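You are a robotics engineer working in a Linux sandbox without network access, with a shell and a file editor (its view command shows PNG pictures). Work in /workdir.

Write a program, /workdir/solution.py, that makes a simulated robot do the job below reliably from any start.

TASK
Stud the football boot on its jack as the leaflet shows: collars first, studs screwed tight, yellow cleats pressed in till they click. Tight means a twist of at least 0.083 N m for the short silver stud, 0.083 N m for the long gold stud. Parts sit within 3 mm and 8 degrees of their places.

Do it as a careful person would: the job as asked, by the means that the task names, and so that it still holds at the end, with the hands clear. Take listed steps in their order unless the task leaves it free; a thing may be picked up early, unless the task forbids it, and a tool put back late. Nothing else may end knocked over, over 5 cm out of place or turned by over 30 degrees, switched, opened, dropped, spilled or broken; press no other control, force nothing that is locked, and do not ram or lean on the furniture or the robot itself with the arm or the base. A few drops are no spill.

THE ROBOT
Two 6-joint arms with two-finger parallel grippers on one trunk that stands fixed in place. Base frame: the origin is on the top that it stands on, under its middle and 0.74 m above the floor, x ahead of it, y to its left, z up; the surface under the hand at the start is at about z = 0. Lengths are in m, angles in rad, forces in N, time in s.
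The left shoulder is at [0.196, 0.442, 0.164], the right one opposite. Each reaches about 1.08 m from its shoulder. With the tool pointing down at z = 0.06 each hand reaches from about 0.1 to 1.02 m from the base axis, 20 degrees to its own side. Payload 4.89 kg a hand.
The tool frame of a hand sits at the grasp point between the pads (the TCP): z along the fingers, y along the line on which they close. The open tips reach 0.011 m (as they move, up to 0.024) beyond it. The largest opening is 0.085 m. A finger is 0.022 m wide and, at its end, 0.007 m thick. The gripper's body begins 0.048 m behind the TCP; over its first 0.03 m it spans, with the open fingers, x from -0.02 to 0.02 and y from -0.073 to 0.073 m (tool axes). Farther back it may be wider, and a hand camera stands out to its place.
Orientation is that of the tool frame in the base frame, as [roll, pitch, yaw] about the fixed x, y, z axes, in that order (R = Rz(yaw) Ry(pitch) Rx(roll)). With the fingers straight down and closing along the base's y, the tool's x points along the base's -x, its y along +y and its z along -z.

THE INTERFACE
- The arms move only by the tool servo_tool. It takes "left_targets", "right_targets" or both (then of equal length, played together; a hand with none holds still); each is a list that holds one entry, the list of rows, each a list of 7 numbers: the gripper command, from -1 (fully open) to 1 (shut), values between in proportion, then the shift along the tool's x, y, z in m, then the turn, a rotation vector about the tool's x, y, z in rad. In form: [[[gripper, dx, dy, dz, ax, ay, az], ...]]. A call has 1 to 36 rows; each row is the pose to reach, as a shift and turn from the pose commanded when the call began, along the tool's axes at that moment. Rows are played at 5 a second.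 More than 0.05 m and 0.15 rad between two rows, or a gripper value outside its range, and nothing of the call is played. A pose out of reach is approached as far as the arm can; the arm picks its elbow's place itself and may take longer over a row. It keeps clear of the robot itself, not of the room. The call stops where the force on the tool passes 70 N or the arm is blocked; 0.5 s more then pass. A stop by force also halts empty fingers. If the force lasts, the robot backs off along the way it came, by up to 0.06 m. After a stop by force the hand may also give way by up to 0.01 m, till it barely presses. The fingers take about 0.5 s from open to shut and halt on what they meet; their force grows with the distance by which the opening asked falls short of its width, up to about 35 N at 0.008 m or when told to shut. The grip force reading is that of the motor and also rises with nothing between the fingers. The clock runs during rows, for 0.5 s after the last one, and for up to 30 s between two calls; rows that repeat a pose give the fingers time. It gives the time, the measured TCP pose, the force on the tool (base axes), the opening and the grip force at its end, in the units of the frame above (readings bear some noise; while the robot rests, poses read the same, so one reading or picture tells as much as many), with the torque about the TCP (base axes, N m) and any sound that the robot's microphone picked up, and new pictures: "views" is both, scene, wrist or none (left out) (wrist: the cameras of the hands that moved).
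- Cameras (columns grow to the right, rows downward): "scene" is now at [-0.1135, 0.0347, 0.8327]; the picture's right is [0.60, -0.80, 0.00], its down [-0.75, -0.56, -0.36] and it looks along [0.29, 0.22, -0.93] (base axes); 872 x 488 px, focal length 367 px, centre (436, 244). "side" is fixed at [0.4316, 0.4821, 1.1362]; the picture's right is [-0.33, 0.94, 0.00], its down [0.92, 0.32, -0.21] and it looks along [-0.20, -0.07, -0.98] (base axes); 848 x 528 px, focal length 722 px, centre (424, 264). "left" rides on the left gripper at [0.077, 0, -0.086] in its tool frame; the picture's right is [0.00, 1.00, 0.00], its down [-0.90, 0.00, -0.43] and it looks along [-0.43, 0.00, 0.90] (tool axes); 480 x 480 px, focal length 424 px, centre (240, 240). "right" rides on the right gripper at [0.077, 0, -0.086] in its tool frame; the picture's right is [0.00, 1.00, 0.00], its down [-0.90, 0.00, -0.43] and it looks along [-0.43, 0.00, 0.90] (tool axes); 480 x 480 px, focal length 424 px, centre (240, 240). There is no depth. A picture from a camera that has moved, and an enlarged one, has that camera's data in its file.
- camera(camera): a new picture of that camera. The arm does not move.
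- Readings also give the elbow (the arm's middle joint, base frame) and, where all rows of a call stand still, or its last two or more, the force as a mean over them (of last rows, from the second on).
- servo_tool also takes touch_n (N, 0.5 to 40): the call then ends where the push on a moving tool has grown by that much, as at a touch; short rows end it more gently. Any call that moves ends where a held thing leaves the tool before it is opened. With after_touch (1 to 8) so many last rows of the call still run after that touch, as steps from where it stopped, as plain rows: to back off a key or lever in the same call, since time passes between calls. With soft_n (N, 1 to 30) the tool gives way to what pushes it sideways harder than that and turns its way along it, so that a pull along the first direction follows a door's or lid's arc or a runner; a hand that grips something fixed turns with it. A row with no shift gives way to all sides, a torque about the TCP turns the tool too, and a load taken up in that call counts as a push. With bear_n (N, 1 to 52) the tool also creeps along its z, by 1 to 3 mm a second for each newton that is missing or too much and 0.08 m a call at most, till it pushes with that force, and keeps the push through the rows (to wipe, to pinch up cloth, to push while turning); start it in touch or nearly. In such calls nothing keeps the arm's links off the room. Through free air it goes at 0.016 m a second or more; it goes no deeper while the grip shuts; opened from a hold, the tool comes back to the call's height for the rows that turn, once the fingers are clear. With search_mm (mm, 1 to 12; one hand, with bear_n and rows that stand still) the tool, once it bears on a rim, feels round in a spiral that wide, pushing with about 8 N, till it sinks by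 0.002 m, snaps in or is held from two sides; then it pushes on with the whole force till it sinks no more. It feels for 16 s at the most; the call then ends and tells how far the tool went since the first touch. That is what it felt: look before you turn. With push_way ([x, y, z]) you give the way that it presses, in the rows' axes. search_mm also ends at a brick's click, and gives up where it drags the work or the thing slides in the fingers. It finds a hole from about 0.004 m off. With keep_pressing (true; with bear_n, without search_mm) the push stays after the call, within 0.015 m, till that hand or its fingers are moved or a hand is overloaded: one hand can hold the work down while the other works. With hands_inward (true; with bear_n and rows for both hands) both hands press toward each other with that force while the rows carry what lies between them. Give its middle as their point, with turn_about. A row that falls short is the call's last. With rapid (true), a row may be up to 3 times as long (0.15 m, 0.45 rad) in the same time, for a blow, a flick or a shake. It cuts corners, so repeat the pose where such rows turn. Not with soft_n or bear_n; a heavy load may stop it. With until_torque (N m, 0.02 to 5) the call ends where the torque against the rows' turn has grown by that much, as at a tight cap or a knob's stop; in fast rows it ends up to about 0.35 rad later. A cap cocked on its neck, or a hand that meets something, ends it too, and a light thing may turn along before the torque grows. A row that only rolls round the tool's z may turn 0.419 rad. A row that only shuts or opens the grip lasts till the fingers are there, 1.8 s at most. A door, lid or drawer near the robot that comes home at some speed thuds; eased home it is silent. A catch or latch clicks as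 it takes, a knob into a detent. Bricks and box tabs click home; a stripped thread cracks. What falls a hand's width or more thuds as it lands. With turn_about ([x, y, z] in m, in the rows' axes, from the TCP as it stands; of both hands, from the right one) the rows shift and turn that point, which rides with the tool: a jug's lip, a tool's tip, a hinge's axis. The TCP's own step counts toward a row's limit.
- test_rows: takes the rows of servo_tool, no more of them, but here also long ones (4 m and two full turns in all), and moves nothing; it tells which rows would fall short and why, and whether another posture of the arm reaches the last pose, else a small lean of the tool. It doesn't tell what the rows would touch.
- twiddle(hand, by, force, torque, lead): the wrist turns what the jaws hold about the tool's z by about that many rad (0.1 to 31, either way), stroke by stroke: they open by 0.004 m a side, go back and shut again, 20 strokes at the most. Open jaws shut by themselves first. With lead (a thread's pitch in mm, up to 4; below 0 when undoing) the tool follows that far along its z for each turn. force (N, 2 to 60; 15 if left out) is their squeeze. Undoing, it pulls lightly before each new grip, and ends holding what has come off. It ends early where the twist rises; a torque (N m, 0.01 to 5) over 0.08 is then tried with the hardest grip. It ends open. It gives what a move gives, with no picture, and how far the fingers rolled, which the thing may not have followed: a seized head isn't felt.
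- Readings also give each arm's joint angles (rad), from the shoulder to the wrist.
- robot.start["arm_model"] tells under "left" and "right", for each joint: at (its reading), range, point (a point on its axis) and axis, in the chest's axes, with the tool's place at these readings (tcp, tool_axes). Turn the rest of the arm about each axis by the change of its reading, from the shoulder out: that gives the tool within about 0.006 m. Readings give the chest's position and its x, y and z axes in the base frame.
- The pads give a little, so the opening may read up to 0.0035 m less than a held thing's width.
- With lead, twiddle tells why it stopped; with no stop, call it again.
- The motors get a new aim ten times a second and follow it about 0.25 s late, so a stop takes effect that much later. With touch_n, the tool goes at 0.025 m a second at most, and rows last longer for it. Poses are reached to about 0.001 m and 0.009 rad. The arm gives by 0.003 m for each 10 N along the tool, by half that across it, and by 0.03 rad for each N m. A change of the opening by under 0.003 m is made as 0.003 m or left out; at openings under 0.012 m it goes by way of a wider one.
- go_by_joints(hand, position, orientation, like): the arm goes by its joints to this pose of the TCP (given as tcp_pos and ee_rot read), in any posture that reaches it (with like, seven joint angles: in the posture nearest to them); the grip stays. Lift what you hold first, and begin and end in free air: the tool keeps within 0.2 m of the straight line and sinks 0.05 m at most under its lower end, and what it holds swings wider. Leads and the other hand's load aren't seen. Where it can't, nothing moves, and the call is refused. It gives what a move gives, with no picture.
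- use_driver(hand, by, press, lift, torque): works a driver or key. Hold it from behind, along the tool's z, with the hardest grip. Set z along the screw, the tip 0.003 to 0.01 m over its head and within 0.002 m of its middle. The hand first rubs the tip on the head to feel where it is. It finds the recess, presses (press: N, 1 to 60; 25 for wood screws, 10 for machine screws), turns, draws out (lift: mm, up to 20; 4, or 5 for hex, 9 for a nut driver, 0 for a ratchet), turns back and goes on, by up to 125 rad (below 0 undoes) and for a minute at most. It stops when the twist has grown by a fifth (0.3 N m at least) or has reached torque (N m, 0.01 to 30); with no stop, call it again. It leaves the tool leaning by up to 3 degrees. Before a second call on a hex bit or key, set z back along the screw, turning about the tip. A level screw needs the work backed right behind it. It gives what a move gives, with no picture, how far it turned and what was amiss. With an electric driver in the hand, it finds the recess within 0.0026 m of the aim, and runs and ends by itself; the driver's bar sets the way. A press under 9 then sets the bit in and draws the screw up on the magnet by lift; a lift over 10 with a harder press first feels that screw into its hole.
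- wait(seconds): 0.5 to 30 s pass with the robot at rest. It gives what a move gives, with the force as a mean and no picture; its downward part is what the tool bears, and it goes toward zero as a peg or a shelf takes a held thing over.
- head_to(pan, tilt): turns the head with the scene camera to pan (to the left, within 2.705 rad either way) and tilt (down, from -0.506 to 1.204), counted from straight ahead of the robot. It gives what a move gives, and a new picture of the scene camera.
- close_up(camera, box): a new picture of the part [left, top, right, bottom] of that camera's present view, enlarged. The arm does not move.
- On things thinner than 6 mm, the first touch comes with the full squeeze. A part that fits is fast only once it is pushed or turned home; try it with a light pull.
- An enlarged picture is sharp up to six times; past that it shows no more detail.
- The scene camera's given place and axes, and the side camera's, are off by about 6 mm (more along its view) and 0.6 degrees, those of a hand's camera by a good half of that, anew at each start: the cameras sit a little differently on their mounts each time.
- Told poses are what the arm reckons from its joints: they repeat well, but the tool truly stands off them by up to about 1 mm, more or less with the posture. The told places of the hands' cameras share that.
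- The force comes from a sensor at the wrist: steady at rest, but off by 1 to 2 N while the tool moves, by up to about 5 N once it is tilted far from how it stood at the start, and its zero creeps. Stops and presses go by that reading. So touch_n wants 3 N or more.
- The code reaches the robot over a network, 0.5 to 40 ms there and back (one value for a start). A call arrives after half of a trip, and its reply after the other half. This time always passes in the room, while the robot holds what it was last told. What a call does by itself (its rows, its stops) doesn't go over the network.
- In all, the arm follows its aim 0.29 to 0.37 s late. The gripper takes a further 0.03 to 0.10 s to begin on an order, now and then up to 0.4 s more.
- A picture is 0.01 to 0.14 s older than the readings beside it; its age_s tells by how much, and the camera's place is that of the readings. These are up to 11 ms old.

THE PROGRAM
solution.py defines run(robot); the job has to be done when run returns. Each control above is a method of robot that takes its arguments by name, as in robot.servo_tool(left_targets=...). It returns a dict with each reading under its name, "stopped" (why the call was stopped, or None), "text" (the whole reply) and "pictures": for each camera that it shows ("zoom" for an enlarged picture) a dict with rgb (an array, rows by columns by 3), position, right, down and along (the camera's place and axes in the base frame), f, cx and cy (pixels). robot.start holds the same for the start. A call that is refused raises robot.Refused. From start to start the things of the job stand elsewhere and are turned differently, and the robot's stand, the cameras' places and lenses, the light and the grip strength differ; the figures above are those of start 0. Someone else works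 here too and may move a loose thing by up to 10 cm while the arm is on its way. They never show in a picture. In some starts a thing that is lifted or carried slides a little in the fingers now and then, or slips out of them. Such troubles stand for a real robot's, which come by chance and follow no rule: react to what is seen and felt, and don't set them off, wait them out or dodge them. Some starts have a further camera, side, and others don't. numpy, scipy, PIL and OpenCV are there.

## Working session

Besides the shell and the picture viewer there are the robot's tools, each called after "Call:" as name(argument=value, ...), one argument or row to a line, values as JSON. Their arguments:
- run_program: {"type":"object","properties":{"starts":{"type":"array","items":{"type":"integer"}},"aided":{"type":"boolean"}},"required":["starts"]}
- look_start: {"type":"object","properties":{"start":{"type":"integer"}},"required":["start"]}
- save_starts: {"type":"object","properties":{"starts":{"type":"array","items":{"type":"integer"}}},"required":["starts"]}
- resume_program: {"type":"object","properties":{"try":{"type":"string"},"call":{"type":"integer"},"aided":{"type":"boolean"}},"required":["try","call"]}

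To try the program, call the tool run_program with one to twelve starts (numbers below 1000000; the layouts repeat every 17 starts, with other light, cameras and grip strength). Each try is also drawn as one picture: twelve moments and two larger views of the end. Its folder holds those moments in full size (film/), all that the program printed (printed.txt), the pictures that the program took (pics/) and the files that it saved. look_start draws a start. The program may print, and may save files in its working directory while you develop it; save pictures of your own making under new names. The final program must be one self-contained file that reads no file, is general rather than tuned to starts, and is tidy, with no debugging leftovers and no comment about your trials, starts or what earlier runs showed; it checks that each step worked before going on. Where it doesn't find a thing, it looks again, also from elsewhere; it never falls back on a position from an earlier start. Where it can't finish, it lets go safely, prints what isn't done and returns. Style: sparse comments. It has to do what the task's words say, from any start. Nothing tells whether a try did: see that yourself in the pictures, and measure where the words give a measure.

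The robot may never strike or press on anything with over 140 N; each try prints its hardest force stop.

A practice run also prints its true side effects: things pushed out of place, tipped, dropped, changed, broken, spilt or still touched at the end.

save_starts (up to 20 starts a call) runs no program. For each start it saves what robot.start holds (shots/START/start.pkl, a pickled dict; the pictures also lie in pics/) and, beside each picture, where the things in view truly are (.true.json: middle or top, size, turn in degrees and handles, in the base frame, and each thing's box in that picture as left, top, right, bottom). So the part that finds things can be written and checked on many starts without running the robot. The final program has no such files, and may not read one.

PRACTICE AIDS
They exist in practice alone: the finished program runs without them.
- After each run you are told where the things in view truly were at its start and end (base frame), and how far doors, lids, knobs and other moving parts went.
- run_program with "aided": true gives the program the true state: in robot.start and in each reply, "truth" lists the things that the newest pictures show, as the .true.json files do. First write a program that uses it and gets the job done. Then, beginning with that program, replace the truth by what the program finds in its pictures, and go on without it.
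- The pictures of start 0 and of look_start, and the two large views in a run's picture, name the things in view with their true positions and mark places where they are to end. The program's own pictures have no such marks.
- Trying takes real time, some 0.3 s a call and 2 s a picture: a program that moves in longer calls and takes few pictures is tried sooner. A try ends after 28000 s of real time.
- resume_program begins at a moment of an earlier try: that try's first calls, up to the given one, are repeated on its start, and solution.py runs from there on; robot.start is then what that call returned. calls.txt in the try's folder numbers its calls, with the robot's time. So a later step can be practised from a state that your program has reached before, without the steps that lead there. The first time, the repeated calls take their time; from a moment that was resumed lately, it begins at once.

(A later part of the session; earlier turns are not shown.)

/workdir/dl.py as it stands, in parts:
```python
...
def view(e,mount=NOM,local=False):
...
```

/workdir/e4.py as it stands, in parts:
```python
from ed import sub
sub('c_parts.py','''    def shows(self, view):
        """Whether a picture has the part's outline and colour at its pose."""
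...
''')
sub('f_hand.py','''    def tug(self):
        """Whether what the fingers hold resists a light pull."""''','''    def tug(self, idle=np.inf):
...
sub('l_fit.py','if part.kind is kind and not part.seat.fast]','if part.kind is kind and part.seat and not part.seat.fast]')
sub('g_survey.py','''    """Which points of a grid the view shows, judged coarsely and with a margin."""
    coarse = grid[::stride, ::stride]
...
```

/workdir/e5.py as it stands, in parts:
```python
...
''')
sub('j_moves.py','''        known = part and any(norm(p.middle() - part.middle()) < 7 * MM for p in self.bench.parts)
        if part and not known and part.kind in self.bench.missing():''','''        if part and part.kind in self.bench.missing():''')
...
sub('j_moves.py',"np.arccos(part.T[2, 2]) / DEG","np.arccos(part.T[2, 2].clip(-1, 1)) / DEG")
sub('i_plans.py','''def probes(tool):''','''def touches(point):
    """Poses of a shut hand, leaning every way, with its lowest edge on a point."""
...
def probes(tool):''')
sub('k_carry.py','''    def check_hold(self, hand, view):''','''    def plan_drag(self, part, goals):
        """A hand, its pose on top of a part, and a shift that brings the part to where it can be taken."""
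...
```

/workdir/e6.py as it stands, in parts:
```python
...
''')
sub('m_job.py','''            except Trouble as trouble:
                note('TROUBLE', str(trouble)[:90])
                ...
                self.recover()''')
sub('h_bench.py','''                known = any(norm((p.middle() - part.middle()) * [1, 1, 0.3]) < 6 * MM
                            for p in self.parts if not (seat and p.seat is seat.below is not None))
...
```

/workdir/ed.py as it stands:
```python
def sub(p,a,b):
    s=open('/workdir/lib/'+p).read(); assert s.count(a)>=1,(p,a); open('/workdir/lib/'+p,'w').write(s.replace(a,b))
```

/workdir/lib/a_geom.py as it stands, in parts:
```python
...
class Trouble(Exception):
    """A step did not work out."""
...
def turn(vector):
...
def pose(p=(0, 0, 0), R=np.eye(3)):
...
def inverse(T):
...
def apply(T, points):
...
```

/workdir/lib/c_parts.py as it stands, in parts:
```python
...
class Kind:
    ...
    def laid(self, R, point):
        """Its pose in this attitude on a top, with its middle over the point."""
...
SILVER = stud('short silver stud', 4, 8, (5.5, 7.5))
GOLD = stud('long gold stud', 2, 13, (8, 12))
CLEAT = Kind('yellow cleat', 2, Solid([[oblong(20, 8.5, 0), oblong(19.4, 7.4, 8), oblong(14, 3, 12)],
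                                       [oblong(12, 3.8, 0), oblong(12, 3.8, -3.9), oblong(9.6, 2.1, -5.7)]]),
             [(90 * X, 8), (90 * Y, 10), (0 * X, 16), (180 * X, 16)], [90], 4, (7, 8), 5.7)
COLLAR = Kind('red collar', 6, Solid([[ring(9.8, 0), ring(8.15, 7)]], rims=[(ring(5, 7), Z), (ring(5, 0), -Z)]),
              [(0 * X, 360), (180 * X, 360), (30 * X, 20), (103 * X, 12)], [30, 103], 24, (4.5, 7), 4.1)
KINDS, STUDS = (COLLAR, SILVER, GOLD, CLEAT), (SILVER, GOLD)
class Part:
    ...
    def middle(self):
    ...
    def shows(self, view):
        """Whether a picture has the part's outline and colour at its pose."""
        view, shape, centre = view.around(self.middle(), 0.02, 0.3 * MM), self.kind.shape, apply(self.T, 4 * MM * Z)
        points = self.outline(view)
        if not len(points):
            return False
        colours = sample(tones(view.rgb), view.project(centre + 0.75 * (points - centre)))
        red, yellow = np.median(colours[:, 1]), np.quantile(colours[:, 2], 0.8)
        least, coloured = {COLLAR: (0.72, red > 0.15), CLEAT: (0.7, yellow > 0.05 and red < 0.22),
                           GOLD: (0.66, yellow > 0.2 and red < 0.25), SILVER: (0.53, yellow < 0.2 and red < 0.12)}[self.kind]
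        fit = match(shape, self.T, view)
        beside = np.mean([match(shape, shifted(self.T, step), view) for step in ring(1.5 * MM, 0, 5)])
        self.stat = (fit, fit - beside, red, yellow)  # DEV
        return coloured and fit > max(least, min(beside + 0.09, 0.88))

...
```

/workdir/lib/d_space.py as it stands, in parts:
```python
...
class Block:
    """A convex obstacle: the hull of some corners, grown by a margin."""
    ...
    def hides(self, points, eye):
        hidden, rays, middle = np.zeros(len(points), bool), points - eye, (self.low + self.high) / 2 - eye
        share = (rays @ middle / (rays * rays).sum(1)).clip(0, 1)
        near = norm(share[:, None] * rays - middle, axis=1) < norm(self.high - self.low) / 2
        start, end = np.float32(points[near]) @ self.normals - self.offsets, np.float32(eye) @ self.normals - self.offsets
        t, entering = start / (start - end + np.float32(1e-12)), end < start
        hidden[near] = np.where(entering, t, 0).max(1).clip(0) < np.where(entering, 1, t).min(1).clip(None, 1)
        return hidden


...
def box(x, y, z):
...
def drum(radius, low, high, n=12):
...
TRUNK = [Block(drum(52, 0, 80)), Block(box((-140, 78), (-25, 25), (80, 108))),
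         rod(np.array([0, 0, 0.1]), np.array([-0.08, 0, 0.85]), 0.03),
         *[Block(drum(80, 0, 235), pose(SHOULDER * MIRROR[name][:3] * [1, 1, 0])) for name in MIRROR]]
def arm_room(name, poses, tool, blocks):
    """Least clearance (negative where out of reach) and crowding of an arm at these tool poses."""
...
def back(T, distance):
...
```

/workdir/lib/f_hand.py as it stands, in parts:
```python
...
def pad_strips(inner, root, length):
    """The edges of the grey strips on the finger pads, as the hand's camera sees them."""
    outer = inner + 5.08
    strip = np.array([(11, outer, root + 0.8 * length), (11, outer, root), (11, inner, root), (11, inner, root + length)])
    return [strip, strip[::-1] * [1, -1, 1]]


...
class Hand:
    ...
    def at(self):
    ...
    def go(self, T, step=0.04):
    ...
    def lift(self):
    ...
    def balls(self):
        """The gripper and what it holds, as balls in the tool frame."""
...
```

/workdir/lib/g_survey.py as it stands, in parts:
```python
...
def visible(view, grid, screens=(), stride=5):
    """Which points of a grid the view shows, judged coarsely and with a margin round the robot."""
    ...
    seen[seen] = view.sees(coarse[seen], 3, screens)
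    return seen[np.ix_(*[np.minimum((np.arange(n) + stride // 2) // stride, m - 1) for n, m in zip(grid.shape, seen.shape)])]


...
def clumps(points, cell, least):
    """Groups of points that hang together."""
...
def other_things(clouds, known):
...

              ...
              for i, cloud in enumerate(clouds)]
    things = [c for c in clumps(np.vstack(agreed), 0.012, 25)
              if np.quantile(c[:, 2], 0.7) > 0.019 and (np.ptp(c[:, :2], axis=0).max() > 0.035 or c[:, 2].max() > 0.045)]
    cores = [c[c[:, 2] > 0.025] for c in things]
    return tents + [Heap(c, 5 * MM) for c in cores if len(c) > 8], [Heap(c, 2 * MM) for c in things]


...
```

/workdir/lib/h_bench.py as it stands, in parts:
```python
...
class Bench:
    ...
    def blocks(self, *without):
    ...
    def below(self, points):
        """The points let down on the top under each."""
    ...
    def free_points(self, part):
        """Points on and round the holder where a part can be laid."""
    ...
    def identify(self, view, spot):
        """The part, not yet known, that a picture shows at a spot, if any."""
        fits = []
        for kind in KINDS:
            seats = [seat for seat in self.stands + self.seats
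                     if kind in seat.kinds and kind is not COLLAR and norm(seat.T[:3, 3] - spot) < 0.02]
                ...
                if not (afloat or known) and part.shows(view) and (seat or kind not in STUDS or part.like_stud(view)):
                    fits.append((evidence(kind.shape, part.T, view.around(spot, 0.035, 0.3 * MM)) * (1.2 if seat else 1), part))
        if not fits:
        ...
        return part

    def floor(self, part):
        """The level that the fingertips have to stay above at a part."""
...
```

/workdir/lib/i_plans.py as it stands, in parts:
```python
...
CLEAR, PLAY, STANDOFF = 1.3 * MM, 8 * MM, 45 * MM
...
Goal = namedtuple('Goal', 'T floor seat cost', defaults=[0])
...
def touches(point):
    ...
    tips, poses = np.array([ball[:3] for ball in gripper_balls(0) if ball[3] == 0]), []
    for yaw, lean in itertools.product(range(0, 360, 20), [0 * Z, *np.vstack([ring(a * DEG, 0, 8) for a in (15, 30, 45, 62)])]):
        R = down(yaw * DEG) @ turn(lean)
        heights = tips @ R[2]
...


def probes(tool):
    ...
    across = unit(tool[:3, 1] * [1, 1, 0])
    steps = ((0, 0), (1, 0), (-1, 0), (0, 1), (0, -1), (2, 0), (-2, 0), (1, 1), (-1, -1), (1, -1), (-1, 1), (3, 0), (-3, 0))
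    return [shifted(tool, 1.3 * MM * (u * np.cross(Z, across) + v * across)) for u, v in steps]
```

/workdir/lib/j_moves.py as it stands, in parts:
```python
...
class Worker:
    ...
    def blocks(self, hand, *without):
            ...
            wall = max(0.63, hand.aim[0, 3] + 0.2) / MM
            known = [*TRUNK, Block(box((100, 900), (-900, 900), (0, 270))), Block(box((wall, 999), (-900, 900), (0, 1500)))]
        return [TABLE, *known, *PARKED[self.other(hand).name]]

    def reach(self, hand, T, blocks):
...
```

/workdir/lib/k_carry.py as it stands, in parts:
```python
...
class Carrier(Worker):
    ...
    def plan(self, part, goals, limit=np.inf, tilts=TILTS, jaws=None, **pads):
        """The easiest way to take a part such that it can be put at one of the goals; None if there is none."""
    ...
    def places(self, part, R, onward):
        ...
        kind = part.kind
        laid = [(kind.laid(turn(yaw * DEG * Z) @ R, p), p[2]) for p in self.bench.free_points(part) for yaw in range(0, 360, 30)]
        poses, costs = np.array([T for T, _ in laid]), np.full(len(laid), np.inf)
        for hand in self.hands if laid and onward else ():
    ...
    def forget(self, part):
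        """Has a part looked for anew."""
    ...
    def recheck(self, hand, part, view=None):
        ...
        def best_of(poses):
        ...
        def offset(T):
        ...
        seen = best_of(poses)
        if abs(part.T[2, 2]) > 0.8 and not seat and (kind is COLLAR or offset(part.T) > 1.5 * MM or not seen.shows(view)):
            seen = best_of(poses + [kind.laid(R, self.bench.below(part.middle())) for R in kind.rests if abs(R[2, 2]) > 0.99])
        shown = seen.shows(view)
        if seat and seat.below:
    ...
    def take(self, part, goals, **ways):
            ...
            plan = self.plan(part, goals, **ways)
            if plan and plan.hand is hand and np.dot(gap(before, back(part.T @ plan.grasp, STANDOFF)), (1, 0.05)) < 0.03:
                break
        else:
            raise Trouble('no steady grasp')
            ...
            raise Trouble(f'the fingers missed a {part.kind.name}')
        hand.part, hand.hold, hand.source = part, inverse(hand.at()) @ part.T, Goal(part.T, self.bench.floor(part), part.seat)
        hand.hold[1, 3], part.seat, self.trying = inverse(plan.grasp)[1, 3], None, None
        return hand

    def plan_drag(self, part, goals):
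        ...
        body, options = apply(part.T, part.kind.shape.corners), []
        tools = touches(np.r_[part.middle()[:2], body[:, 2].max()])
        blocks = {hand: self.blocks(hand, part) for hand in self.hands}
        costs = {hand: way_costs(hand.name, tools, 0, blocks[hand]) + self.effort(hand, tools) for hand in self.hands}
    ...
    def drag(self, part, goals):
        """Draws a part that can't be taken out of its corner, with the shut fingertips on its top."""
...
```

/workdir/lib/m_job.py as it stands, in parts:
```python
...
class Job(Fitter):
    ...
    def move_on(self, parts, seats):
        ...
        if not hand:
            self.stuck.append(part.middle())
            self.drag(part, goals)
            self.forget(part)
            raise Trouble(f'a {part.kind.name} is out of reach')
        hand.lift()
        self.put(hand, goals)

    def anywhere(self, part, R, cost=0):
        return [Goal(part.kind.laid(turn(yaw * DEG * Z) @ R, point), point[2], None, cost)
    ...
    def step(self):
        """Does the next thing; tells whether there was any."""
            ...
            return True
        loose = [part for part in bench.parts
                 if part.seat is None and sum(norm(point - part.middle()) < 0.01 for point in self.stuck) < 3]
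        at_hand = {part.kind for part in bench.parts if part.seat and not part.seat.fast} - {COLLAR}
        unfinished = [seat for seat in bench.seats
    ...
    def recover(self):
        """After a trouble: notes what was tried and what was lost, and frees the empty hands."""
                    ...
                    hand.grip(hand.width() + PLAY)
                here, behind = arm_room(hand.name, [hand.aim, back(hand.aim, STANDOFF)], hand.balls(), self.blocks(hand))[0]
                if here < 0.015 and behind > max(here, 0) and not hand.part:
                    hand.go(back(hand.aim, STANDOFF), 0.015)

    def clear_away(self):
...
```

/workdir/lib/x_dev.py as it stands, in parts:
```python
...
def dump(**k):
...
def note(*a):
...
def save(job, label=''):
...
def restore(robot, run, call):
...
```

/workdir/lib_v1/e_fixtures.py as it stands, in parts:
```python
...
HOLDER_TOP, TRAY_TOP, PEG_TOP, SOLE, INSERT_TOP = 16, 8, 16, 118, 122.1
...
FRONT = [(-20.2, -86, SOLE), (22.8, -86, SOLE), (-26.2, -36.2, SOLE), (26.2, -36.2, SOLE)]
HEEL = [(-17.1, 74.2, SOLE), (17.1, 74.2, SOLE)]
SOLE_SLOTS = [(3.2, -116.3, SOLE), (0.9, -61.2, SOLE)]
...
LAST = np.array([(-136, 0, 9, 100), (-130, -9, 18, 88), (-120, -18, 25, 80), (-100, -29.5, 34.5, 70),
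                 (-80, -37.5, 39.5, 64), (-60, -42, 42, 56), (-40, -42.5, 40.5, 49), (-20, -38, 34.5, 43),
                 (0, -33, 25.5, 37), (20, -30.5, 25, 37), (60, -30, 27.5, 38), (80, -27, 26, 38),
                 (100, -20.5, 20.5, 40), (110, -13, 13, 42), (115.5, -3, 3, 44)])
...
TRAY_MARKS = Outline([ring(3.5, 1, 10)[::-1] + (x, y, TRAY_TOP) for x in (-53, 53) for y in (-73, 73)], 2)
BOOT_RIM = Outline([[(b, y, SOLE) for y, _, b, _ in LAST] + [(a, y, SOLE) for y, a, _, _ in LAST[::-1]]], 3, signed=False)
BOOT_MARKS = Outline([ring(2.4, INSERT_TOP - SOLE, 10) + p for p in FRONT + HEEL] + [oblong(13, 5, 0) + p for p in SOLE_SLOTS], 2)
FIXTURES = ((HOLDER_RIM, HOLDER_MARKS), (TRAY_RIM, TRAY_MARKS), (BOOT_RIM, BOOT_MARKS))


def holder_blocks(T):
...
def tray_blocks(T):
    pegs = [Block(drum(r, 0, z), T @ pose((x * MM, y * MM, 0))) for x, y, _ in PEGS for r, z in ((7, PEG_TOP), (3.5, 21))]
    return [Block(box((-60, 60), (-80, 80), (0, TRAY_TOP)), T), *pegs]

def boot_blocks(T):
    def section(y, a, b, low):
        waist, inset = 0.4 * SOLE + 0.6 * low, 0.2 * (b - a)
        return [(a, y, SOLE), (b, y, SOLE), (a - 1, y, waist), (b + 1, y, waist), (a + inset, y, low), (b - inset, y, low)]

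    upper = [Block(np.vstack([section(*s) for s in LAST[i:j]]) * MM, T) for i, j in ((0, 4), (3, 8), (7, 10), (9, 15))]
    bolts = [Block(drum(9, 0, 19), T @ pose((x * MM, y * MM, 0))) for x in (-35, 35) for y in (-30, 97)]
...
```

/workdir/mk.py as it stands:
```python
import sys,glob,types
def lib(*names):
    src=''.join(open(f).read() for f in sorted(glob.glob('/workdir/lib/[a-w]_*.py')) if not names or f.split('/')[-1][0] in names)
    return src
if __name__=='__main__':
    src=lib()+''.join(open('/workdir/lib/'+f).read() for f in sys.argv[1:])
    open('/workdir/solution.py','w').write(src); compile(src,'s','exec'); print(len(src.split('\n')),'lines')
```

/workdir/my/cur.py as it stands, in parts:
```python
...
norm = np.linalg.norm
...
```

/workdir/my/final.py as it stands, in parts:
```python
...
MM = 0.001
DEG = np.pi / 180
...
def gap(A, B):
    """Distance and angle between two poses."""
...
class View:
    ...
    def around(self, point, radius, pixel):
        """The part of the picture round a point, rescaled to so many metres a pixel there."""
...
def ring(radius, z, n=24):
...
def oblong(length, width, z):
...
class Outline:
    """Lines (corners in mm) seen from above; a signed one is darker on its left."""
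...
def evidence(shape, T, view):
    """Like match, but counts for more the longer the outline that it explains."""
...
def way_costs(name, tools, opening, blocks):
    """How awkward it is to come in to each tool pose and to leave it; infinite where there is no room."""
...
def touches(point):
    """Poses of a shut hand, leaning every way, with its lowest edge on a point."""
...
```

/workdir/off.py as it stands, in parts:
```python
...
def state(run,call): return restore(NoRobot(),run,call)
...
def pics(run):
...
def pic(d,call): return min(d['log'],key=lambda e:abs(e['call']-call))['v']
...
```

```bash
cd /workdir && cat > e7.py <<'EOF'
from ed import sub
sub('c_parts.py','''        least, coloured = {COLLAR: (0.72, red > 0.15), CLEAT: (0.7, yellow > 0.05 and red < 0.22),
                           GOLD: (0.66, yellow > 0.2 and red < 0.25), SILVER: (0.53, yellow < 0.2 and red < 0.12)}[self.kind]
''','''        least, coloured = {COLLAR: (0.72, red > 0.15),
                           CLEAT: (0.7, yellow > 0.05 and red < 0.22),
                           GOLD: (0.66, yellow > 0.2 and red < 0.25),
                           SILVER: (0.53, yellow < 0.2 and red < 0.12)}[self.kind]
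''')
sub('d_space.py','''        start, end = np.float32(points[near]) @ self.normals - self.offsets, np.float32(eye) @ self.normals - self.offsets
''','''        start, end = (np.float32(p) @ self.normals - self.offsets for p in (points[near], eye))
''')
sub('e_fixtures.py','''BOOT_RIM = Outline([[(b, y, SOLE) for y, _, b, _ in LAST] + [(a, y, SOLE) for y, a, _, _ in LAST[::-1]]], 3, signed=False)
BOOT_MARKS = Outline([ring(2.4, INSERT_TOP - SOLE, 10) + p for p in FRONT + HEEL] + [oblong(13, 5, 0) + p for p in SOLE_SLOTS], 2)
''','''BOOT_RIM = Outline([[(b, y, SOLE) for y, _, b, _ in LAST] + [(a, y, SOLE) for y, a, _, _ in LAST[::-1]]],
                   3, signed=False)
BOOT_MARKS = Outline([ring(2.4, INSERT_TOP - SOLE, 10) + p for p in FRONT + HEEL]
                     + [oblong(13, 5, 0) + p for p in SOLE_SLOTS], 2)
''')
sub('e_fixtures.py','''    pegs = [Block(drum(r, 0, z), T @ pose((x * MM, y * MM, 0))) for x, y, _ in PEGS for r, z in ((7, PEG_TOP), (3.5, 21))]
''','''    pegs = [Block(drum(radius, 0, top), T @ pose((x * MM, y * MM, 0)))
            for x, y, _ in PEGS for radius, top in ((7, PEG_TOP), (3.5, 21))]
''')
sub('e_fixtures.py','''        return [(a, y, SOLE), (b, y, SOLE), (a - 1, y, waist), (b + 1, y, waist), (a + inset, y, low), (b - inset, y, low)]
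''','''        return [(a, y, SOLE), (b, y, SOLE), (a - 1, y, waist), (b + 1, y, waist),
                (a + inset, y, low), (b - inset, y, low)]
''')
sub('f_hand.py','''    strip = np.array([(11, outer, root + 0.8 * length), (11, outer, root), (11, inner, root), (11, inner, root + length)])
''','''    strip = np.array([(11, outer, root + 0.8 * length), (11, outer, root),
                      (11, inner, root), (11, inner, root + length)])
''')
sub('g_survey.py','''    return seen[np.ix_(*[np.minimum((np.arange(n) + stride // 2) // stride, m - 1) for n, m in zip(grid.shape, seen.shape)])]
''','''    nearest = [np.minimum((np.arange(n) + stride // 2) // stride, m - 1) for n, m in zip(grid.shape, seen.shape)]
    return seen[np.ix_(*nearest)]
''')
sub('g_survey.py','''    things = [c for c in clumps(np.vstack(agreed), 0.012, 25)
              if np.quantile(c[:, 2], 0.7) > 0.019 and (np.ptp(c[:, :2], axis=0).max() > 0.035 or c[:, 2].max() > 0.045)]
''','''    things = [c for c in clumps(np.vstack(agreed), 0.012, 25) if np.quantile(c[:, 2], 0.7) > 0.019
              and (np.ptp(c[:, :2], axis=0).max() > 0.035 or c[:, 2].max() > 0.045)]
''')
sub('h_bench.py','''        fits = []
        for kind in KINDS:
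            seats''','''        fits, near = [], view.around(spot, 0.035, 0.3 * MM)
        for kind in KINDS:
            seats''')
sub('h_bench.py','''evidence(kind.shape, part.T, view.around(spot, 0.035, 0.3 * MM)) * (1.2''','''evidence(kind.shape, part.T, near) * (1.2''')
sub('i_plans.py','''    for yaw, lean in itertools.product(range(0, 360, 20), [0 * Z, *np.vstack([ring(a * DEG, 0, 8) for a in (15, 30, 45, 62)])]):
''','''    leans = np.vstack([0 * Z, *[ring(angle * DEG, 0, 8) for angle in (15, 30, 45, 62)]])
    for yaw, lean in itertools.product(range(0, 360, 20), leans):
''')
sub('i_plans.py','''    steps = ((0, 0), (1, 0), (-1, 0), (0, 1), (0, -1), (2, 0), (-2, 0), (1, 1), (-1, -1), (1, -1), (-1, 1), (3, 0), (-3, 0))
''','''    steps = ((0, 0), (1, 0), (-1, 0), (0, 1), (0, -1), (2, 0), (-2, 0),
             (1, 1), (-1, -1), (1, -1), (-1, 1), (3, 0), (-3, 0))
''')
sub('j_moves.py','''            known = [*TRUNK, Block(box((100, 900), (-900, 900), (0, 270))), Block(box((wall, 999), (-900, 900), (0, 1500)))]
''','''            known = [*TRUNK, Block(box((100, 900), (-900, 900), (0, 270))),
                     Block(box((wall, 999), (-900, 900), (0, 1500)))]
''')
sub('k_carry.py','''        laid = [(kind.laid(turn(yaw * DEG * Z) @ R, p), p[2]) for p in self.bench.free_points(part) for yaw in range(0, 360, 30)]
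''','''        laid = [(kind.laid(turn(yaw * DEG * Z) @ R, point), point[2])
                for point in self.bench.free_points(part) for yaw in range(0, 360, 30)]
''')
sub('k_carry.py','''        if abs(part.T[2, 2]) > 0.8 and not seat and (kind is COLLAR or offset(part.T) > 1.5 * MM or not seen.shows(view)):
            seen = best_of(poses + [kind.laid(R, self.bench.below(part.middle())) for R in kind.rests if abs(R[2, 2]) > 0.99])
''','''        on_end = abs(part.T[2, 2]) > 0.8 and not seat
        if on_end and (kind is COLLAR or offset(part.T) > 1.5 * MM or not seen.shows(view)):
            under = self.bench.below(part.middle())
            seen = best_of(poses + [kind.laid(R, under) for R in kind.rests if abs(R[2, 2]) > 0.99])
''')
sub('k_carry.py','''            if plan and plan.hand is hand and np.dot(gap(before, back(part.T @ plan.grasp, STANDOFF)), (1, 0.05)) < 0.03:
                break
''','''            if plan and plan.hand is hand:
                distance, angle = gap(before, back(part.T @ plan.grasp, STANDOFF))
                if distance + 0.05 * angle < 0.03:
                    break
''')
sub('k_carry.py','''        hand.part, hand.hold, hand.source = part, inverse(hand.at()) @ part.T, Goal(part.T, self.bench.floor(part), part.seat)
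        hand.hold[1, 3], part.seat, self.trying = inverse(plan.grasp)[1, 3], None, None
''','''        hand.part, hand.source = part, Goal(part.T, self.bench.floor(part), part.seat)
        hand.hold = inverse(hand.at()) @ part.T
        hand.hold[1, 3] = inverse(plan.grasp)[1, 3]
        part.seat = self.trying = None
''')
sub('m_job.py','''                here, behind = arm_room(hand.name, [hand.aim, back(hand.aim, STANDOFF)], hand.balls(), self.blocks(hand))[0]
                if here < 0.015 and behind > max(here, 0) and not hand.part:
                    hand.go(back(hand.aim, STANDOFF), 0.015)
''','''                retreat = back(hand.aim, STANDOFF)
                here, behind = arm_room(hand.name, [hand.aim, retreat], hand.balls(), self.blocks(hand))[0]
                if here < 0.015 and behind > max(here, 0) and not hand.part:
                    hand.go(retreat, 0.015)
''')
sub('m_job.py','''            self.drag(part, goals)
            self.forget(part)
            raise Trouble(f'a {part.kind.name} is out of reach')
        hand.lift()
''','''            self.forget(part)
            self.drag(part, goals)
            raise Trouble(f'a {part.kind.name} is out of reach')
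        hand.lift()
''')
EOF
python3 e7.py; python3 fin.py; cat > lib/x_t2.py <<'EOF'

import traceback
def run(robot):
    job = restore(robot, RUN, CALL); job.stuck = []; job.troubles = 0
    for h in job.hands: h.reading = robot.start
    try:
        for _ in range(STEPS):
            save(job)
            try:
                if not job.step(): break
            except Trouble as t:
                note('TROUBLE', str(t)[:90]); job.recover()
    except Exception:
        traceback.print_exc()
    dump()
RUN, CALL, STEPS = '026_start36', 1475, 6
EOF
grep -n "STATE\|TROUBLE" runs/026_start36/notes.txt | sed -n '/^[0-9]*:14[4-9]/p'; grep -n "STATE\|TROUBLE\|found\|DROP" runs/026_start48/notes.txt | sed -n '/^[0-9]*:\(6[5-9]\|7[0-3]\)[0-9] /p'; ls runs/026_start36 | head -100 | tr '\n' ' '; python3 mk.py x_dev.py x_t2.py
```

```text
1959 lines
unused local edges eye
unused global _
unused global _
unused global _
unused global _
undefined set()
407:1444 TROUBLE dropped on purpose
408:1444 STATE  t 2625.20
409:1454 STATE  t 2638.30
413:1475 STATE  t 2679.70
415:1475 TROUBLE a short silver stud is out of reach
416:1475 STATE  t 2679.70
418:1476 STATE  t 2679.70
420:1476 TROUBLE a short silver stud is out of reach
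421:1476 STATE  t 2679.70
423:1477 STATE  t 2679.70
425:1477 TROUBLE a short silver stud is out of reach
426:1477 STATE  t 2679.70
428:1478 STATE  t 2679.70
433:1488 TROUBLE dropped on purpose
434:1488 STATE  t 2738.10
436:1489 STATE  t 2738.10
298:658 DROP red collar [331.8,232.,226.1]
299:659 TROUBLE dropped on purpose
300:659 STATE  t 1248.60
301:664 found red col [435.2,296.1,3.5] lean 172.47 False
302:665 found red col [412.2,312.1,3.5] lean 178.21 False
303:665 STATE  t 1255.10
305:665 TROUBLE a red collar is out of reach
306:665 STATE  t 1255.10
307:666 found red col [435.2,296.1,3.5] lean 172.66 False
308:666 STATE  t 1255.10
312:675 DROP red collar [250.9,192.6,170.9]
313:676 TROUBLE dropped on purpose
314:676 STATE  t 1299.30
315:681 found red col [118.3,192.1,9.] lean 99.61 False
316:681 STATE  t 1305.80
318:681 TROUBLE a red collar is out of reach
319:681 STATE  t 1305.80
320:683 found red col [434.7,296.5,3.5] lean 174.23 False
321:683 STATE  t 1320.90
325:692 DROP red collar [172.7,173.7,200.6]
326:693 TROUBLE dropped on purpose
327:693 STATE  t 1346.20
328:699 STATE  t 1351.50
330:699 TROUBLE a red collar is out of reach
331:699 STATE  t 1351.50
332:701 found red col [435.1,296.,3.5] lean 174.58 False
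333:701 STATE  t 1369.00
336:727 found red col [341.6,284.2,3.5] lean 172.35 False
338:727 STATE  t 1409.50
calls.txt film film.png log.pkl notes.txt pics printed.txt solution.py state_0.pkl state_1137.pkl state_1147.pkl state_1149.pkl state_1290.pkl state_137.pkl state_1419.pkl state_1429.pkl state_1434.pkl state_1444.pkl state_1454.pkl state_1475.pkl state_1476.pkl state_1477.pkl state_1478.pkl state_1488.pkl state_1489.pkl state_1504.pkl state_1506.pkl state_1522.pkl state_154.pkl state_163.pkl state_1638.pkl state_175.pkl state_1777.pkl state_1805.pkl state_1834.pkl state_188.pkl state_190.pkl state_201.pkl state_214.pkl state_225.pkl state_227.pkl state_245.pkl state_256.pkl state_267.pkl state_281.pkl state_283.pkl state_292.pkl state_306.pkl state_319.pkl state_321.pkl state_330.pkl state_342.pkl state_359.pkl state_372.pkl state_374.pkl state_376.pkl state_388.pkl state_397.pkl state_409.pkl state_423.pkl state_425.pkl state_442.pkl state_455.pkl state_457.pkl state_473.pkl state_483.pkl state_495.pkl state_505.pkl state_507.pkl state_520.pkl state_522.pkl state_540.pkl state_550.pkl state_560.pkl state_577.pkl state_595.pkl state_612.pkl state_629.pkl state_646.pkl state_663.pkl state_780.pkl state_793.pkl state_795.pkl state_813.pkl state_874.pkl state_884.pkl state_888.pkl state_905.pkl state_915.pkl state_920.pkl state_937.pkl 2051 lines
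```

```bash
cd /workdir && cat > e8.py <<'EOF'
from ed import sub
sub('m_job.py','''            self.stuck.append(part.middle())
            self.forget(part)
            self.drag(part, goals)
            raise''','''            self.stuck.append(part.middle())
            self.forget(part)
            if self.times_stuck(part) > 1:
                self.drag(part, goals)
            raise''')
sub('m_job.py','''    def anywhere(self''','''    def times_stuck(self, part):
        return sum(norm(point - part.middle()) < 0.01 for point in self.stuck)

    def anywhere(self''')
sub('m_job.py','''        loose = [part for part in bench.parts
                 if part.seat is None and sum(norm(point - part.middle()) < 0.01 for point in self.stuck) < 3]
''','''        loose = [part for part in bench.parts if part.seat is None and self.times_stuck(part) < 4]
''')
EOF
python3 e8.py; sed -i "s/^RUN, CALL, STEPS.*/RUN, CALL, STEPS = '026_start36', 1475, 10/" lib/x_t2.py; python3 mk.py x_dev.py x_t2.py; head -3 runs/026_start36/calls.txt; grep -n "^ *147[4-6]" runs/026_start36/calls.txt | cut -c1-200
```

```text
2054 lines
1 5.0 s servo_tool
2 7.5 s servo_tool
3 10.2 s servo_tool
1474:1474 2679.7 s servo_tool
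1475:1475 2679.7 s close_up
1476:1476 2691.4 s close_up
```

Call:
resume_program(
  try="026_start36",
  call=1475,
  aided=true,
)

```text
start 36: the program ran to its end; ended at 2846 s after 55 calls; force stops 0; side effects: none; picture: runs/027_start36/film.png
truly, at the start (base frame, m): red stud collar middle [0.285, 0.44, 0.02], turned -90.0 degrees; red stud collar middle [0.298, 0.496, 0.016], turned -93.0 degrees; red stud collar middle [0.304, 0.542, 0.012], turned -92.0 degrees; red stud collar middle [0.345, 0.44, 0.02], turned -90.0 degrees; red stud collar middle [0.346, 0.489, 0.02], turned -83.0 degrees; red stud collar middle [0.342, 0.525, 0.016], turned -95.0 degrees; short silver stud middle [0.2, 0.079, 0.006], turned 95.0 degrees; short silver stud middle [0.206, 0.228, 0.006], turned -37.0 degrees; short silver stud middle [0.088, 0.008, 0.006], turned 117.0 degrees; short silver stud middle [0.22, 0.015, 0.006], turned 134.0 degrees; long gold stud middle [0.326, 0.132, 0.006], turned 68.0 degrees; long gold stud middle [0.399, -0.113, 0.006], turned -61.0 degrees; yellow cleat middle [0.464, -0.086, 0.004], turned -174.0 degrees; yellow cleat middle [0.415, 0.178, 0.004], turned 32.0 degrees; leaflet middle [0.591, 0.242, 0.133], turned -89.0 degrees
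truly, at the end (base frame, m): red stud collar middle [0.329, 0.224, 0.122], turned -26.0 degrees; red stud collar middle [0.372, 0.335, 0.122], turned -127.0 degrees; red stud collar middle [0.381, 0.224, 0.122], turned -13.0 degrees; red stud collar middle [0.379, 0.174, 0.122], turned 149.0 degrees; red stud collar middle [0.338, 0.334, 0.122], turned -51.0 degrees; red stud collar middle [0.336, 0.174, 0.122], turned -99.0 degrees; short silver stud middle [0.381, 0.224, 0.125], turned -91.0 degrees; short silver stud middle [0.329, 0.224, 0.125], turned 60.0 degrees; short silver stud middle [0.48, 0.159, 0.006], turned -161.0 degrees; short silver stud middle [0.336, 0.174, 0.125], turned 20.0 degrees; long gold stud middle [0.344, -0.04, 0.019], turned 60.0 degrees; yellow cleat middle [0.405, 0.035, 0.019], turned -90.0 degrees; yellow cleat middle [0.405, -0.015, 0.019], turned -91.0 degrees; leaflet middle [0.591, 0.242, 0.133], turned -89.0 degrees; small brush wheel middle [0.345, -0.205, 0.017], turned -90.0 degrees; steel flange middle [0.225, -0.23, 0.004], turned -90.0 degrees
```

```bash
cd /workdir && cat runs/027_start36/notes.txt | cut -c1-200; cat runs/027_start36/printed.txt | head -30
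```

```text
1475 STATE  t 2679.70
1476 found short s [481.4,155.5,6.5] lean 90.00 False
1476 STATE  t 2679.70
1476 --- short silver stud [481.4,155.5,6.5] relay 0
1476 TROUBLE a short silver stud is out of reach
1476 STATE  t 2679.70
1477 found short s [481.5,155.6,6.5] lean 90.00 False
1477 STATE  t 2679.70
1477 --- short silver stud [481.5,155.6,6.5] relay 0
1486 drag right [0.2,0.7,-0.7] [-34.6,-20.,0.] [0.6,-0.4,-2.2] [-2.7,-0.5,5.2]
1487   dragged [-1.,0.4,-1.8]
1488 TROUBLE a short silver stud is out of reach
1488 STATE  t 2732.30
1492 found short s [481.3,155.5,6.5] lean 90.00 False
1492 STATE  t 2735.20
1494 STATE  t 2735.20
1494 --- short silver stud [481.3,155.5,6.5] relay 0
1502 drag right [-0.,0.5,-0.9] [-34.6,-20.,0.] [0.5,-0.4,-2.] [-3.3,-1.2,5.5]
1503   dragged [-0.9,0.1,-1.2]
1504 TROUBLE a short silver stud is out of reach
1504 STATE  t 2778.10
1518 STATE  t 2804.80
1520 found short s [481.7,155.2,6.5] lean 90.00 False
1520 STATE  t 2808.20
1520 --- short silver stud [481.7,155.2,6.5] relay 0
1528 drag right [-0.1,-0.2,-1.] [-34.6,-20.,0.] [0.4,-0.7,-4.8] [0.2,-0.1,0.6]
1529   dragged [0.6,0.2,0.3]
1530 TROUBLE a short silver stud is out of reach
```

```bash
cd /workdir && cat zs.py; cat an2.py; ls runs/027_start36 runs/027_start36/film; python3 zs.py 027_start36:1476,1477,1492,1520
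```

```text
from dl import *
import sys
def shots(run,calls,out='a.png',cols=4,scale=.7):
    d=load(run); ims=[]
    for c in calls:
        e=min(d['log'],key=lambda e:abs(e['call']-c)); im=e['v'].rgb.copy(); cv2.putText(im,str(e['call']),(5,25),0,.8,(255,255,0),2); ims.append(im)
    return ims
if __name__=='__main__':
    ims=[]
    for a in sys.argv[1:]:
        r,c=a.split(':'); ims+=shots(r,map(int,c.split(',')))
    sheet(ims,'a.png',min(len(ims),5),.62 if len(ims)>4 else .8)
from tr import *
import sys
d=load(sys.argv[1]); a,b=int(sys.argv[2]),int(sys.argv[3])
for t in d['trace']:
    if a<=t['n']<=b:
        r=t['reply']; h=t.get('hand')
        if h:
            T=t['poses'][-1]
            print(t['n'],h,len(t['poses']),'to',(T[:3,3]/MM).round(),'z',T[:3,2].round(2),'at',(np.array(r[h+'_tcp_pos'])/MM).round(),'q',np.array(r[h+'_joint angles']).round(2),'F',np.array(r[h+'_ft_force']).round(),'w',r[h+'_gripper_width'],str(t['result'])[:40], '|', ' | '.join(l for l in r['text'].split('\n') if not l.startswith(('left','right_','right j','time','chest','head','stops','hardest')))[:200])
        else: print(t['n'],t['name'],t['args'] if t['name']!='servo_tool' else '')
runs/027_start36:
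calls.txt
film
film.png
log.pkl
notes.txt
pics
printed.txt
solution.py
state_1475.pkl
state_1476.pkl
state_1477.pkl
state_1488.pkl
state_1492.pkl
state_1494.pkl
state_1504.pkl
state_1518.pkl
state_1520.pkl

runs/027_start36/film:
00_0s.png
01_53s.png
02_130s.png
03_270s.png
04_429s.png
05_667s.png
06_923s.png
07_1144s.png
08_1411s.png
09_1931s.png
10_2375s.png
11_2846s.png
```

View /workdir/runs/027_start36/film.png

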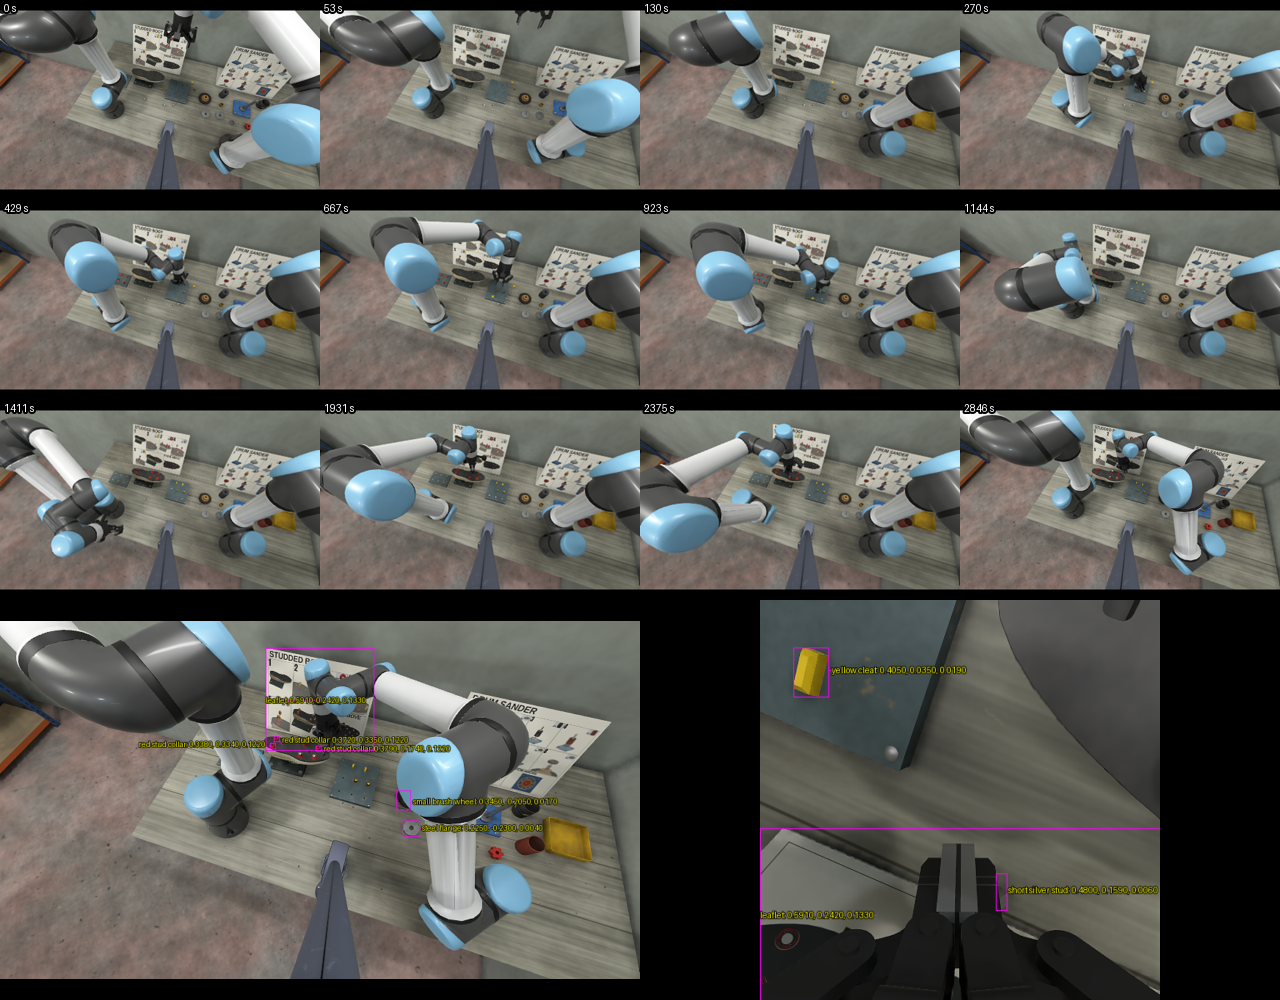

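```bash
cd /workdir && python3 an2.py 027_start36 1480 1488 | cut -c1-260; python3 an2.py 027_start36 1522 1530 | cut -c1-260
```

```text
1480 right 4 to [477. 148.  43.] z [ 0.18  0.68 -0.71] at [477. 148.  42.] q [0.58 0.67 0.   1.97 3.27 1.08 1.79] F [-1. -0. -2.] w 0.0 False | 
1481 right 3 to [477. 148.  43.] z [ 0.18  0.68 -0.71] at [477. 148.  42.] q [0.58 0.67 0.   1.97 3.27 1.08 1.79] F [-2. -0. -2.] w 0.0 False | 
1482 right 3 to [477. 148.  41.] z [ 0.18  0.68 -0.71] at [477. 148.  40.] q [0.58 0.67 0.   1.97 3.28 1.08 1.79] F [-2.  0. -2.] w 0.0 False | 
1483 right 3 to [477. 148.  40.] z [ 0.18  0.68 -0.71] at [477. 148.  39.] q [0.58 0.67 0.   1.97 3.28 1.08 1.79] F [-2.  0. -2.] w 0.0 False | 
1484 right 3 to [477. 148.  38.] z [ 0.18  0.68 -0.71] at [477. 148.  37.] q [0.58 0.68 0.   1.97 3.28 1.08 1.79] F [-2. -1. -2.] w 0.0 False | 
1485 right 3 to [477. 148.  36.] z [ 0.18  0.68 -0.71] at [477. 148.  37.] q [0.58 0.68 0.   1.97 3.29 1.08 1.79] F [-2.  0.  3.] w 0.0 False | 
1486 right 3 to [477. 148.  35.] z [ 0.18  0.68 -0.71] at [477. 148.  37.] q [0.58 0.68 0.   1.97 3.29 1.08 1.79] F [-3. -0.  5.] w 0.0 False | 
1487 right 14 to [442. 128.  35.] z [ 0.18  0.68 -0.71] at [443. 128.  34.] q [0.58 0.64 0.   2.08 3.36 1.08 1.79] F [-1.  0. -2.] w 0.0 False | 
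1488 right 5 to [434.  98.  72.] z [ 0.18  0.68 -0.71] at [435.  97.  72.] q [0.54 0.51 0.   2.17 3.29 1.05 1.75] F [-2.  0. -2.] w 0.0 False | 
1522 right 4 to [477. 151.  44.] z [-0.11 -0.23 -0.97] at [477. 150.  43.] q [0.78 0.79 0.   1.21 1.75 1.66 0.44] F [0. 0. 1.] w 0.0 False | 
1523 right 3 to [477. 151.  44.] z [-0.11 -0.23 -0.97] at [477. 150.  43.] q [0.78 0.79 0.   1.21 1.75 1.66 0.44] F [ 0. -0.  1.] w 0.0 False | 
1524 right 3 to [477. 151.  42.] z [-0.11 -0.23 -0.97] at [477. 150.  42.] q [0.78 0.79 0.   1.21 1.76 1.66 0.44] F [ 0. -0.  0.] w 0.0 False | 
1525 right 3 to [477. 151.  40.] z [-0.11 -0.23 -0.97] at [477. 150.  40.] q [0.78 0.79 0.   1.21 1.76 1.66 0.44] F [ 0. -0.  1.] w 0.0 False | 
1526 right 3 to [477. 151.  39.] z [-0.11 -0.23 -0.97] at [477. 150.  38.] q [0.78 0.8  0.   1.21 1.76 1.66 0.44] F [1. 0. 1.] w 0.0 False | 
1527 right 3 to [477. 151.  37.] z [-0.11 -0.23 -0.97] at [477. 150.  37.] q [0.78 0.8  0.   1.21 1.76 1.66 0.44] F [0. 0. 1.] w 0.0 False | 
1528 right 3 to [477. 151.  35.] z [-0.11 -0.23 -0.97] at [477. 150.  35.] q [0.78 0.8  0.   1.22 1.77 1.66 0.44] F [ 0. -0.  1.] w 0.0 False | 
1529 right 14 to [442. 131.  35.] z [-0.11 -0.23 -0.97] at [442. 131.  34.] q [0.8  0.72 0.   1.36 1.83 1.66 0.46] F [1. 0. 0.] w 0.0 False | 
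1530 right 5 to [447. 142.  85.] z [-0.11 -0.23 -0.97] at [448. 141.  84.] q [0.8  0.69 0.   1.26 1.71 1.66 0.46] F [ 0. -0.  0.] w 0.0 False | 
```

View /workdir/my/a.png

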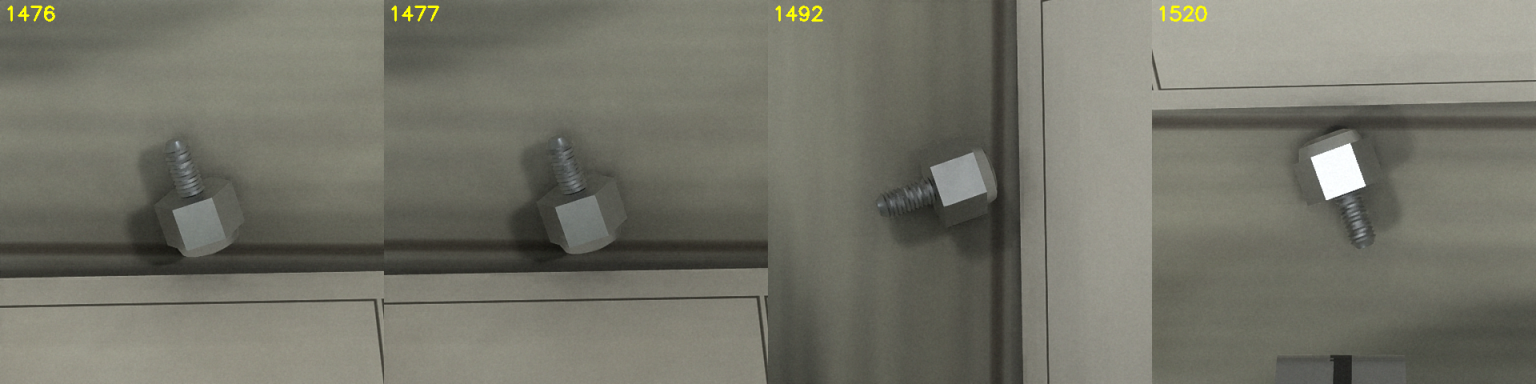

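```bash
cd /workdir && cat > e9.py <<'EOF'
from ed import sub
sub('k_carry.py','''        tools = touches(np.r_[part.middle()[:2], body[:, 2].max()])
''','''        tools = touches(body[body[:, 2] > body[:, 2].max() - MM].mean(0))
''')
EOF
python3 e9.py; sed -i "s/^RUN, CALL, STEPS.*/RUN, CALL, STEPS = '026_start36', 1475, 8/" lib/x_t2.py; python3 mk.py x_dev.py x_t2.py
```

```text
2054 lines
```

Call:
resume_program(
  try="026_start36",
  call=1475,
  aided=true,
)

```text
start 36: the program ran to its end; ended at 2733 s after 4 calls; force stops 0; side effects: none; picture: runs/028_start36/film.png
truly, at the start (base frame, m): red stud collar middle [0.285, 0.44, 0.02], turned -90.0 degrees; red stud collar middle [0.298, 0.496, 0.016], turned -93.0 degrees; red stud collar middle [0.304, 0.542, 0.012], turned -92.0 degrees; red stud collar middle [0.345, 0.44, 0.02], turned -90.0 degrees; red stud collar middle [0.346, 0.489, 0.02], turned -83.0 degrees; red stud collar middle [0.342, 0.525, 0.016], turned -95.0 degrees; short silver stud middle [0.2, 0.079, 0.006], turned 95.0 degrees; short silver stud middle [0.206, 0.228, 0.006], turned -37.0 degrees; short silver stud middle [0.088, 0.008, 0.006], turned 117.0 degrees; short silver stud middle [0.22, 0.015, 0.006], turned 134.0 degrees; long gold stud middle [0.326, 0.132, 0.006], turned 68.0 degrees; long gold stud middle [0.399, -0.113, 0.006], turned -61.0 degrees; yellow cleat middle [0.464, -0.086, 0.004], turned -174.0 degrees; yellow cleat middle [0.415, 0.178, 0.004], turned 32.0 degrees; leaflet middle [0.591, 0.242, 0.133], turned -89.0 degrees
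truly, at the end (base frame, m): red stud collar middle [0.329, 0.224, 0.122], turned -26.0 degrees; red stud collar middle [0.372, 0.335, 0.122], turned -127.0 degrees; red stud collar middle [0.381, 0.224, 0.122], turned -13.0 degrees; red stud collar middle [0.379, 0.174, 0.122], turned 149.0 degrees; red stud collar middle [0.338, 0.334, 0.122], turned -51.0 degrees; red stud collar middle [0.336, 0.174, 0.122], turned -99.0 degrees; short silver stud middle [0.381, 0.224, 0.125], turned -91.0 degrees; short silver stud middle [0.329, 0.224, 0.125], turned 60.0 degrees; short silver stud middle [0.481, 0.155, 0.006], turned -74.0 degrees; short silver stud middle [0.336, 0.174, 0.125], turned 20.0 degrees; long gold stud middle [0.345, 0.01, 0.019], turned 105.0 degrees; long gold stud middle [0.344, -0.04, 0.019], turned 60.0 degrees; yellow cleat middle [0.405, 0.035, 0.019], turned -90.0 degrees; leaflet middle [0.591, 0.242, 0.133], turned -89.0 degrees; small brush wheel middle [0.345, -0.205, 0.017], turned -90.0 degrees
```

```bash
cd /workdir && cat runs/028_start36/notes.txt | cut -c1-200; cat runs/028_start36/printed.txt | head -30
```

```text
1475 STATE  t 2679.70
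1476 found short s [481.4,155.4,6.5] lean 90.00 False
1476 STATE  t 2679.70
1476 --- short silver stud [481.4,155.4,6.5] relay 0
1476 TROUBLE a short silver stud is out of reach
1476 STATE  t 2679.70
1477 found short s [481.5,155.5,6.5] lean 90.00 False
1477 STATE  t 2679.70
1477 --- short silver stud [481.5,155.5,6.5] relay 0
1477 TROUBLE a short silver stud is out of reach
1477 STATE  t 2679.70
1478 found short s [481.5,155.5,6.5] lean 90.00 False
1478 STATE  t 2679.70
1478 --- short silver stud [481.5,155.5,6.5] relay 0
1478 TROUBLE a short silver stud is out of reach
1478 STATE  t 2679.70
1479 found short s [481.5,155.5,6.5] lean 90.00 False
1479 STATE  t 2679.70
1479 --- short silver stud [481.5,155.5,6.5] relay 0
1479 TROUBLE a short silver stud is out of reach
```

```bash
cd /workdir && cat > dg.py <<'EOF'
from off import *
job=state('028_start36',1477); b=job.bench
job.lost=[]
d=pics('028_start36')
part=[p for p in b.parts if p.seat is None]
if not part:
    v=pic(d,1477); part=[b.identify(v,np.array([.4815,.1555,.006]))]
part=part[0]
body=apply(part.T,part.kind.shape.corners); top=body[body[:,2]>body[:,2].max()-MM]; print(top/MM)
for o in b.others[:3]: print(o.low,o.high,o.distance(body).min()/MM)
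for t in (0,.2,.4,.6,.8,1):
    p=top.mean(0)+t*(top[top[:,0].argsort()[:2]].mean(0)-top.mean(0)); tools=touches(p)
    for h in job.hands:
        c=way_costs(h.name,tools,0,job.blocks(h,part)); print(t,h.name,np.isfinite(c).sum(),c.min().round(1),tools[c.argmin()][:3,2].round(2))
EOF
python3 dg.py
```

```text
[[479.8865 158.904   12.9904]
 [482.3334 151.8144  12.9904]
 [487.4487 161.514   12.9904]
 [489.8956 154.4244  12.9904]
 [488.1486 159.4861  12.4839]
 [488.6722 157.9692  12.6952]
 [489.1957 156.4523  12.4839]]
[ 0.4828  0.0244 -0.003 ] [0.6853 0.4602 0.2715] -4.950374
[ 0.4844 -0.6027 -0.003 ] [ 0.6846 -0.2626  0.268 ] 411.6133
[ 0.6853 -1.5     0.    ] [0.9853 1.5    1.5   ] 192.67007
0 right 0 inf [ 0.  0. -1.]
0 left 0 inf [ 0.  0. -1.]
0.2 right 0 inf [ 0.  0. -1.]
0.2 left 1 3.0 [ 0.23  0.85 -0.47]
0.4 right 0 inf [ 0.  0. -1.]
0.4 left 1 2.6 [ 0.23  0.85 -0.47]
0.6 right 6 1.6 [ 0.18  0.68 -0.71]
0.6 left 6 1.7 [-0.02 -0.26 -0.97]
0.8 right 10 1.3 [ 0.18  0.68 -0.71]
0.8 left 9 1.3 [-0.11 -0.23 -0.97]
1 right 15 1.1 [ 0.18  0.68 -0.71]
1 left 14 1.1 [-0.02 -0.26 -0.97]
```

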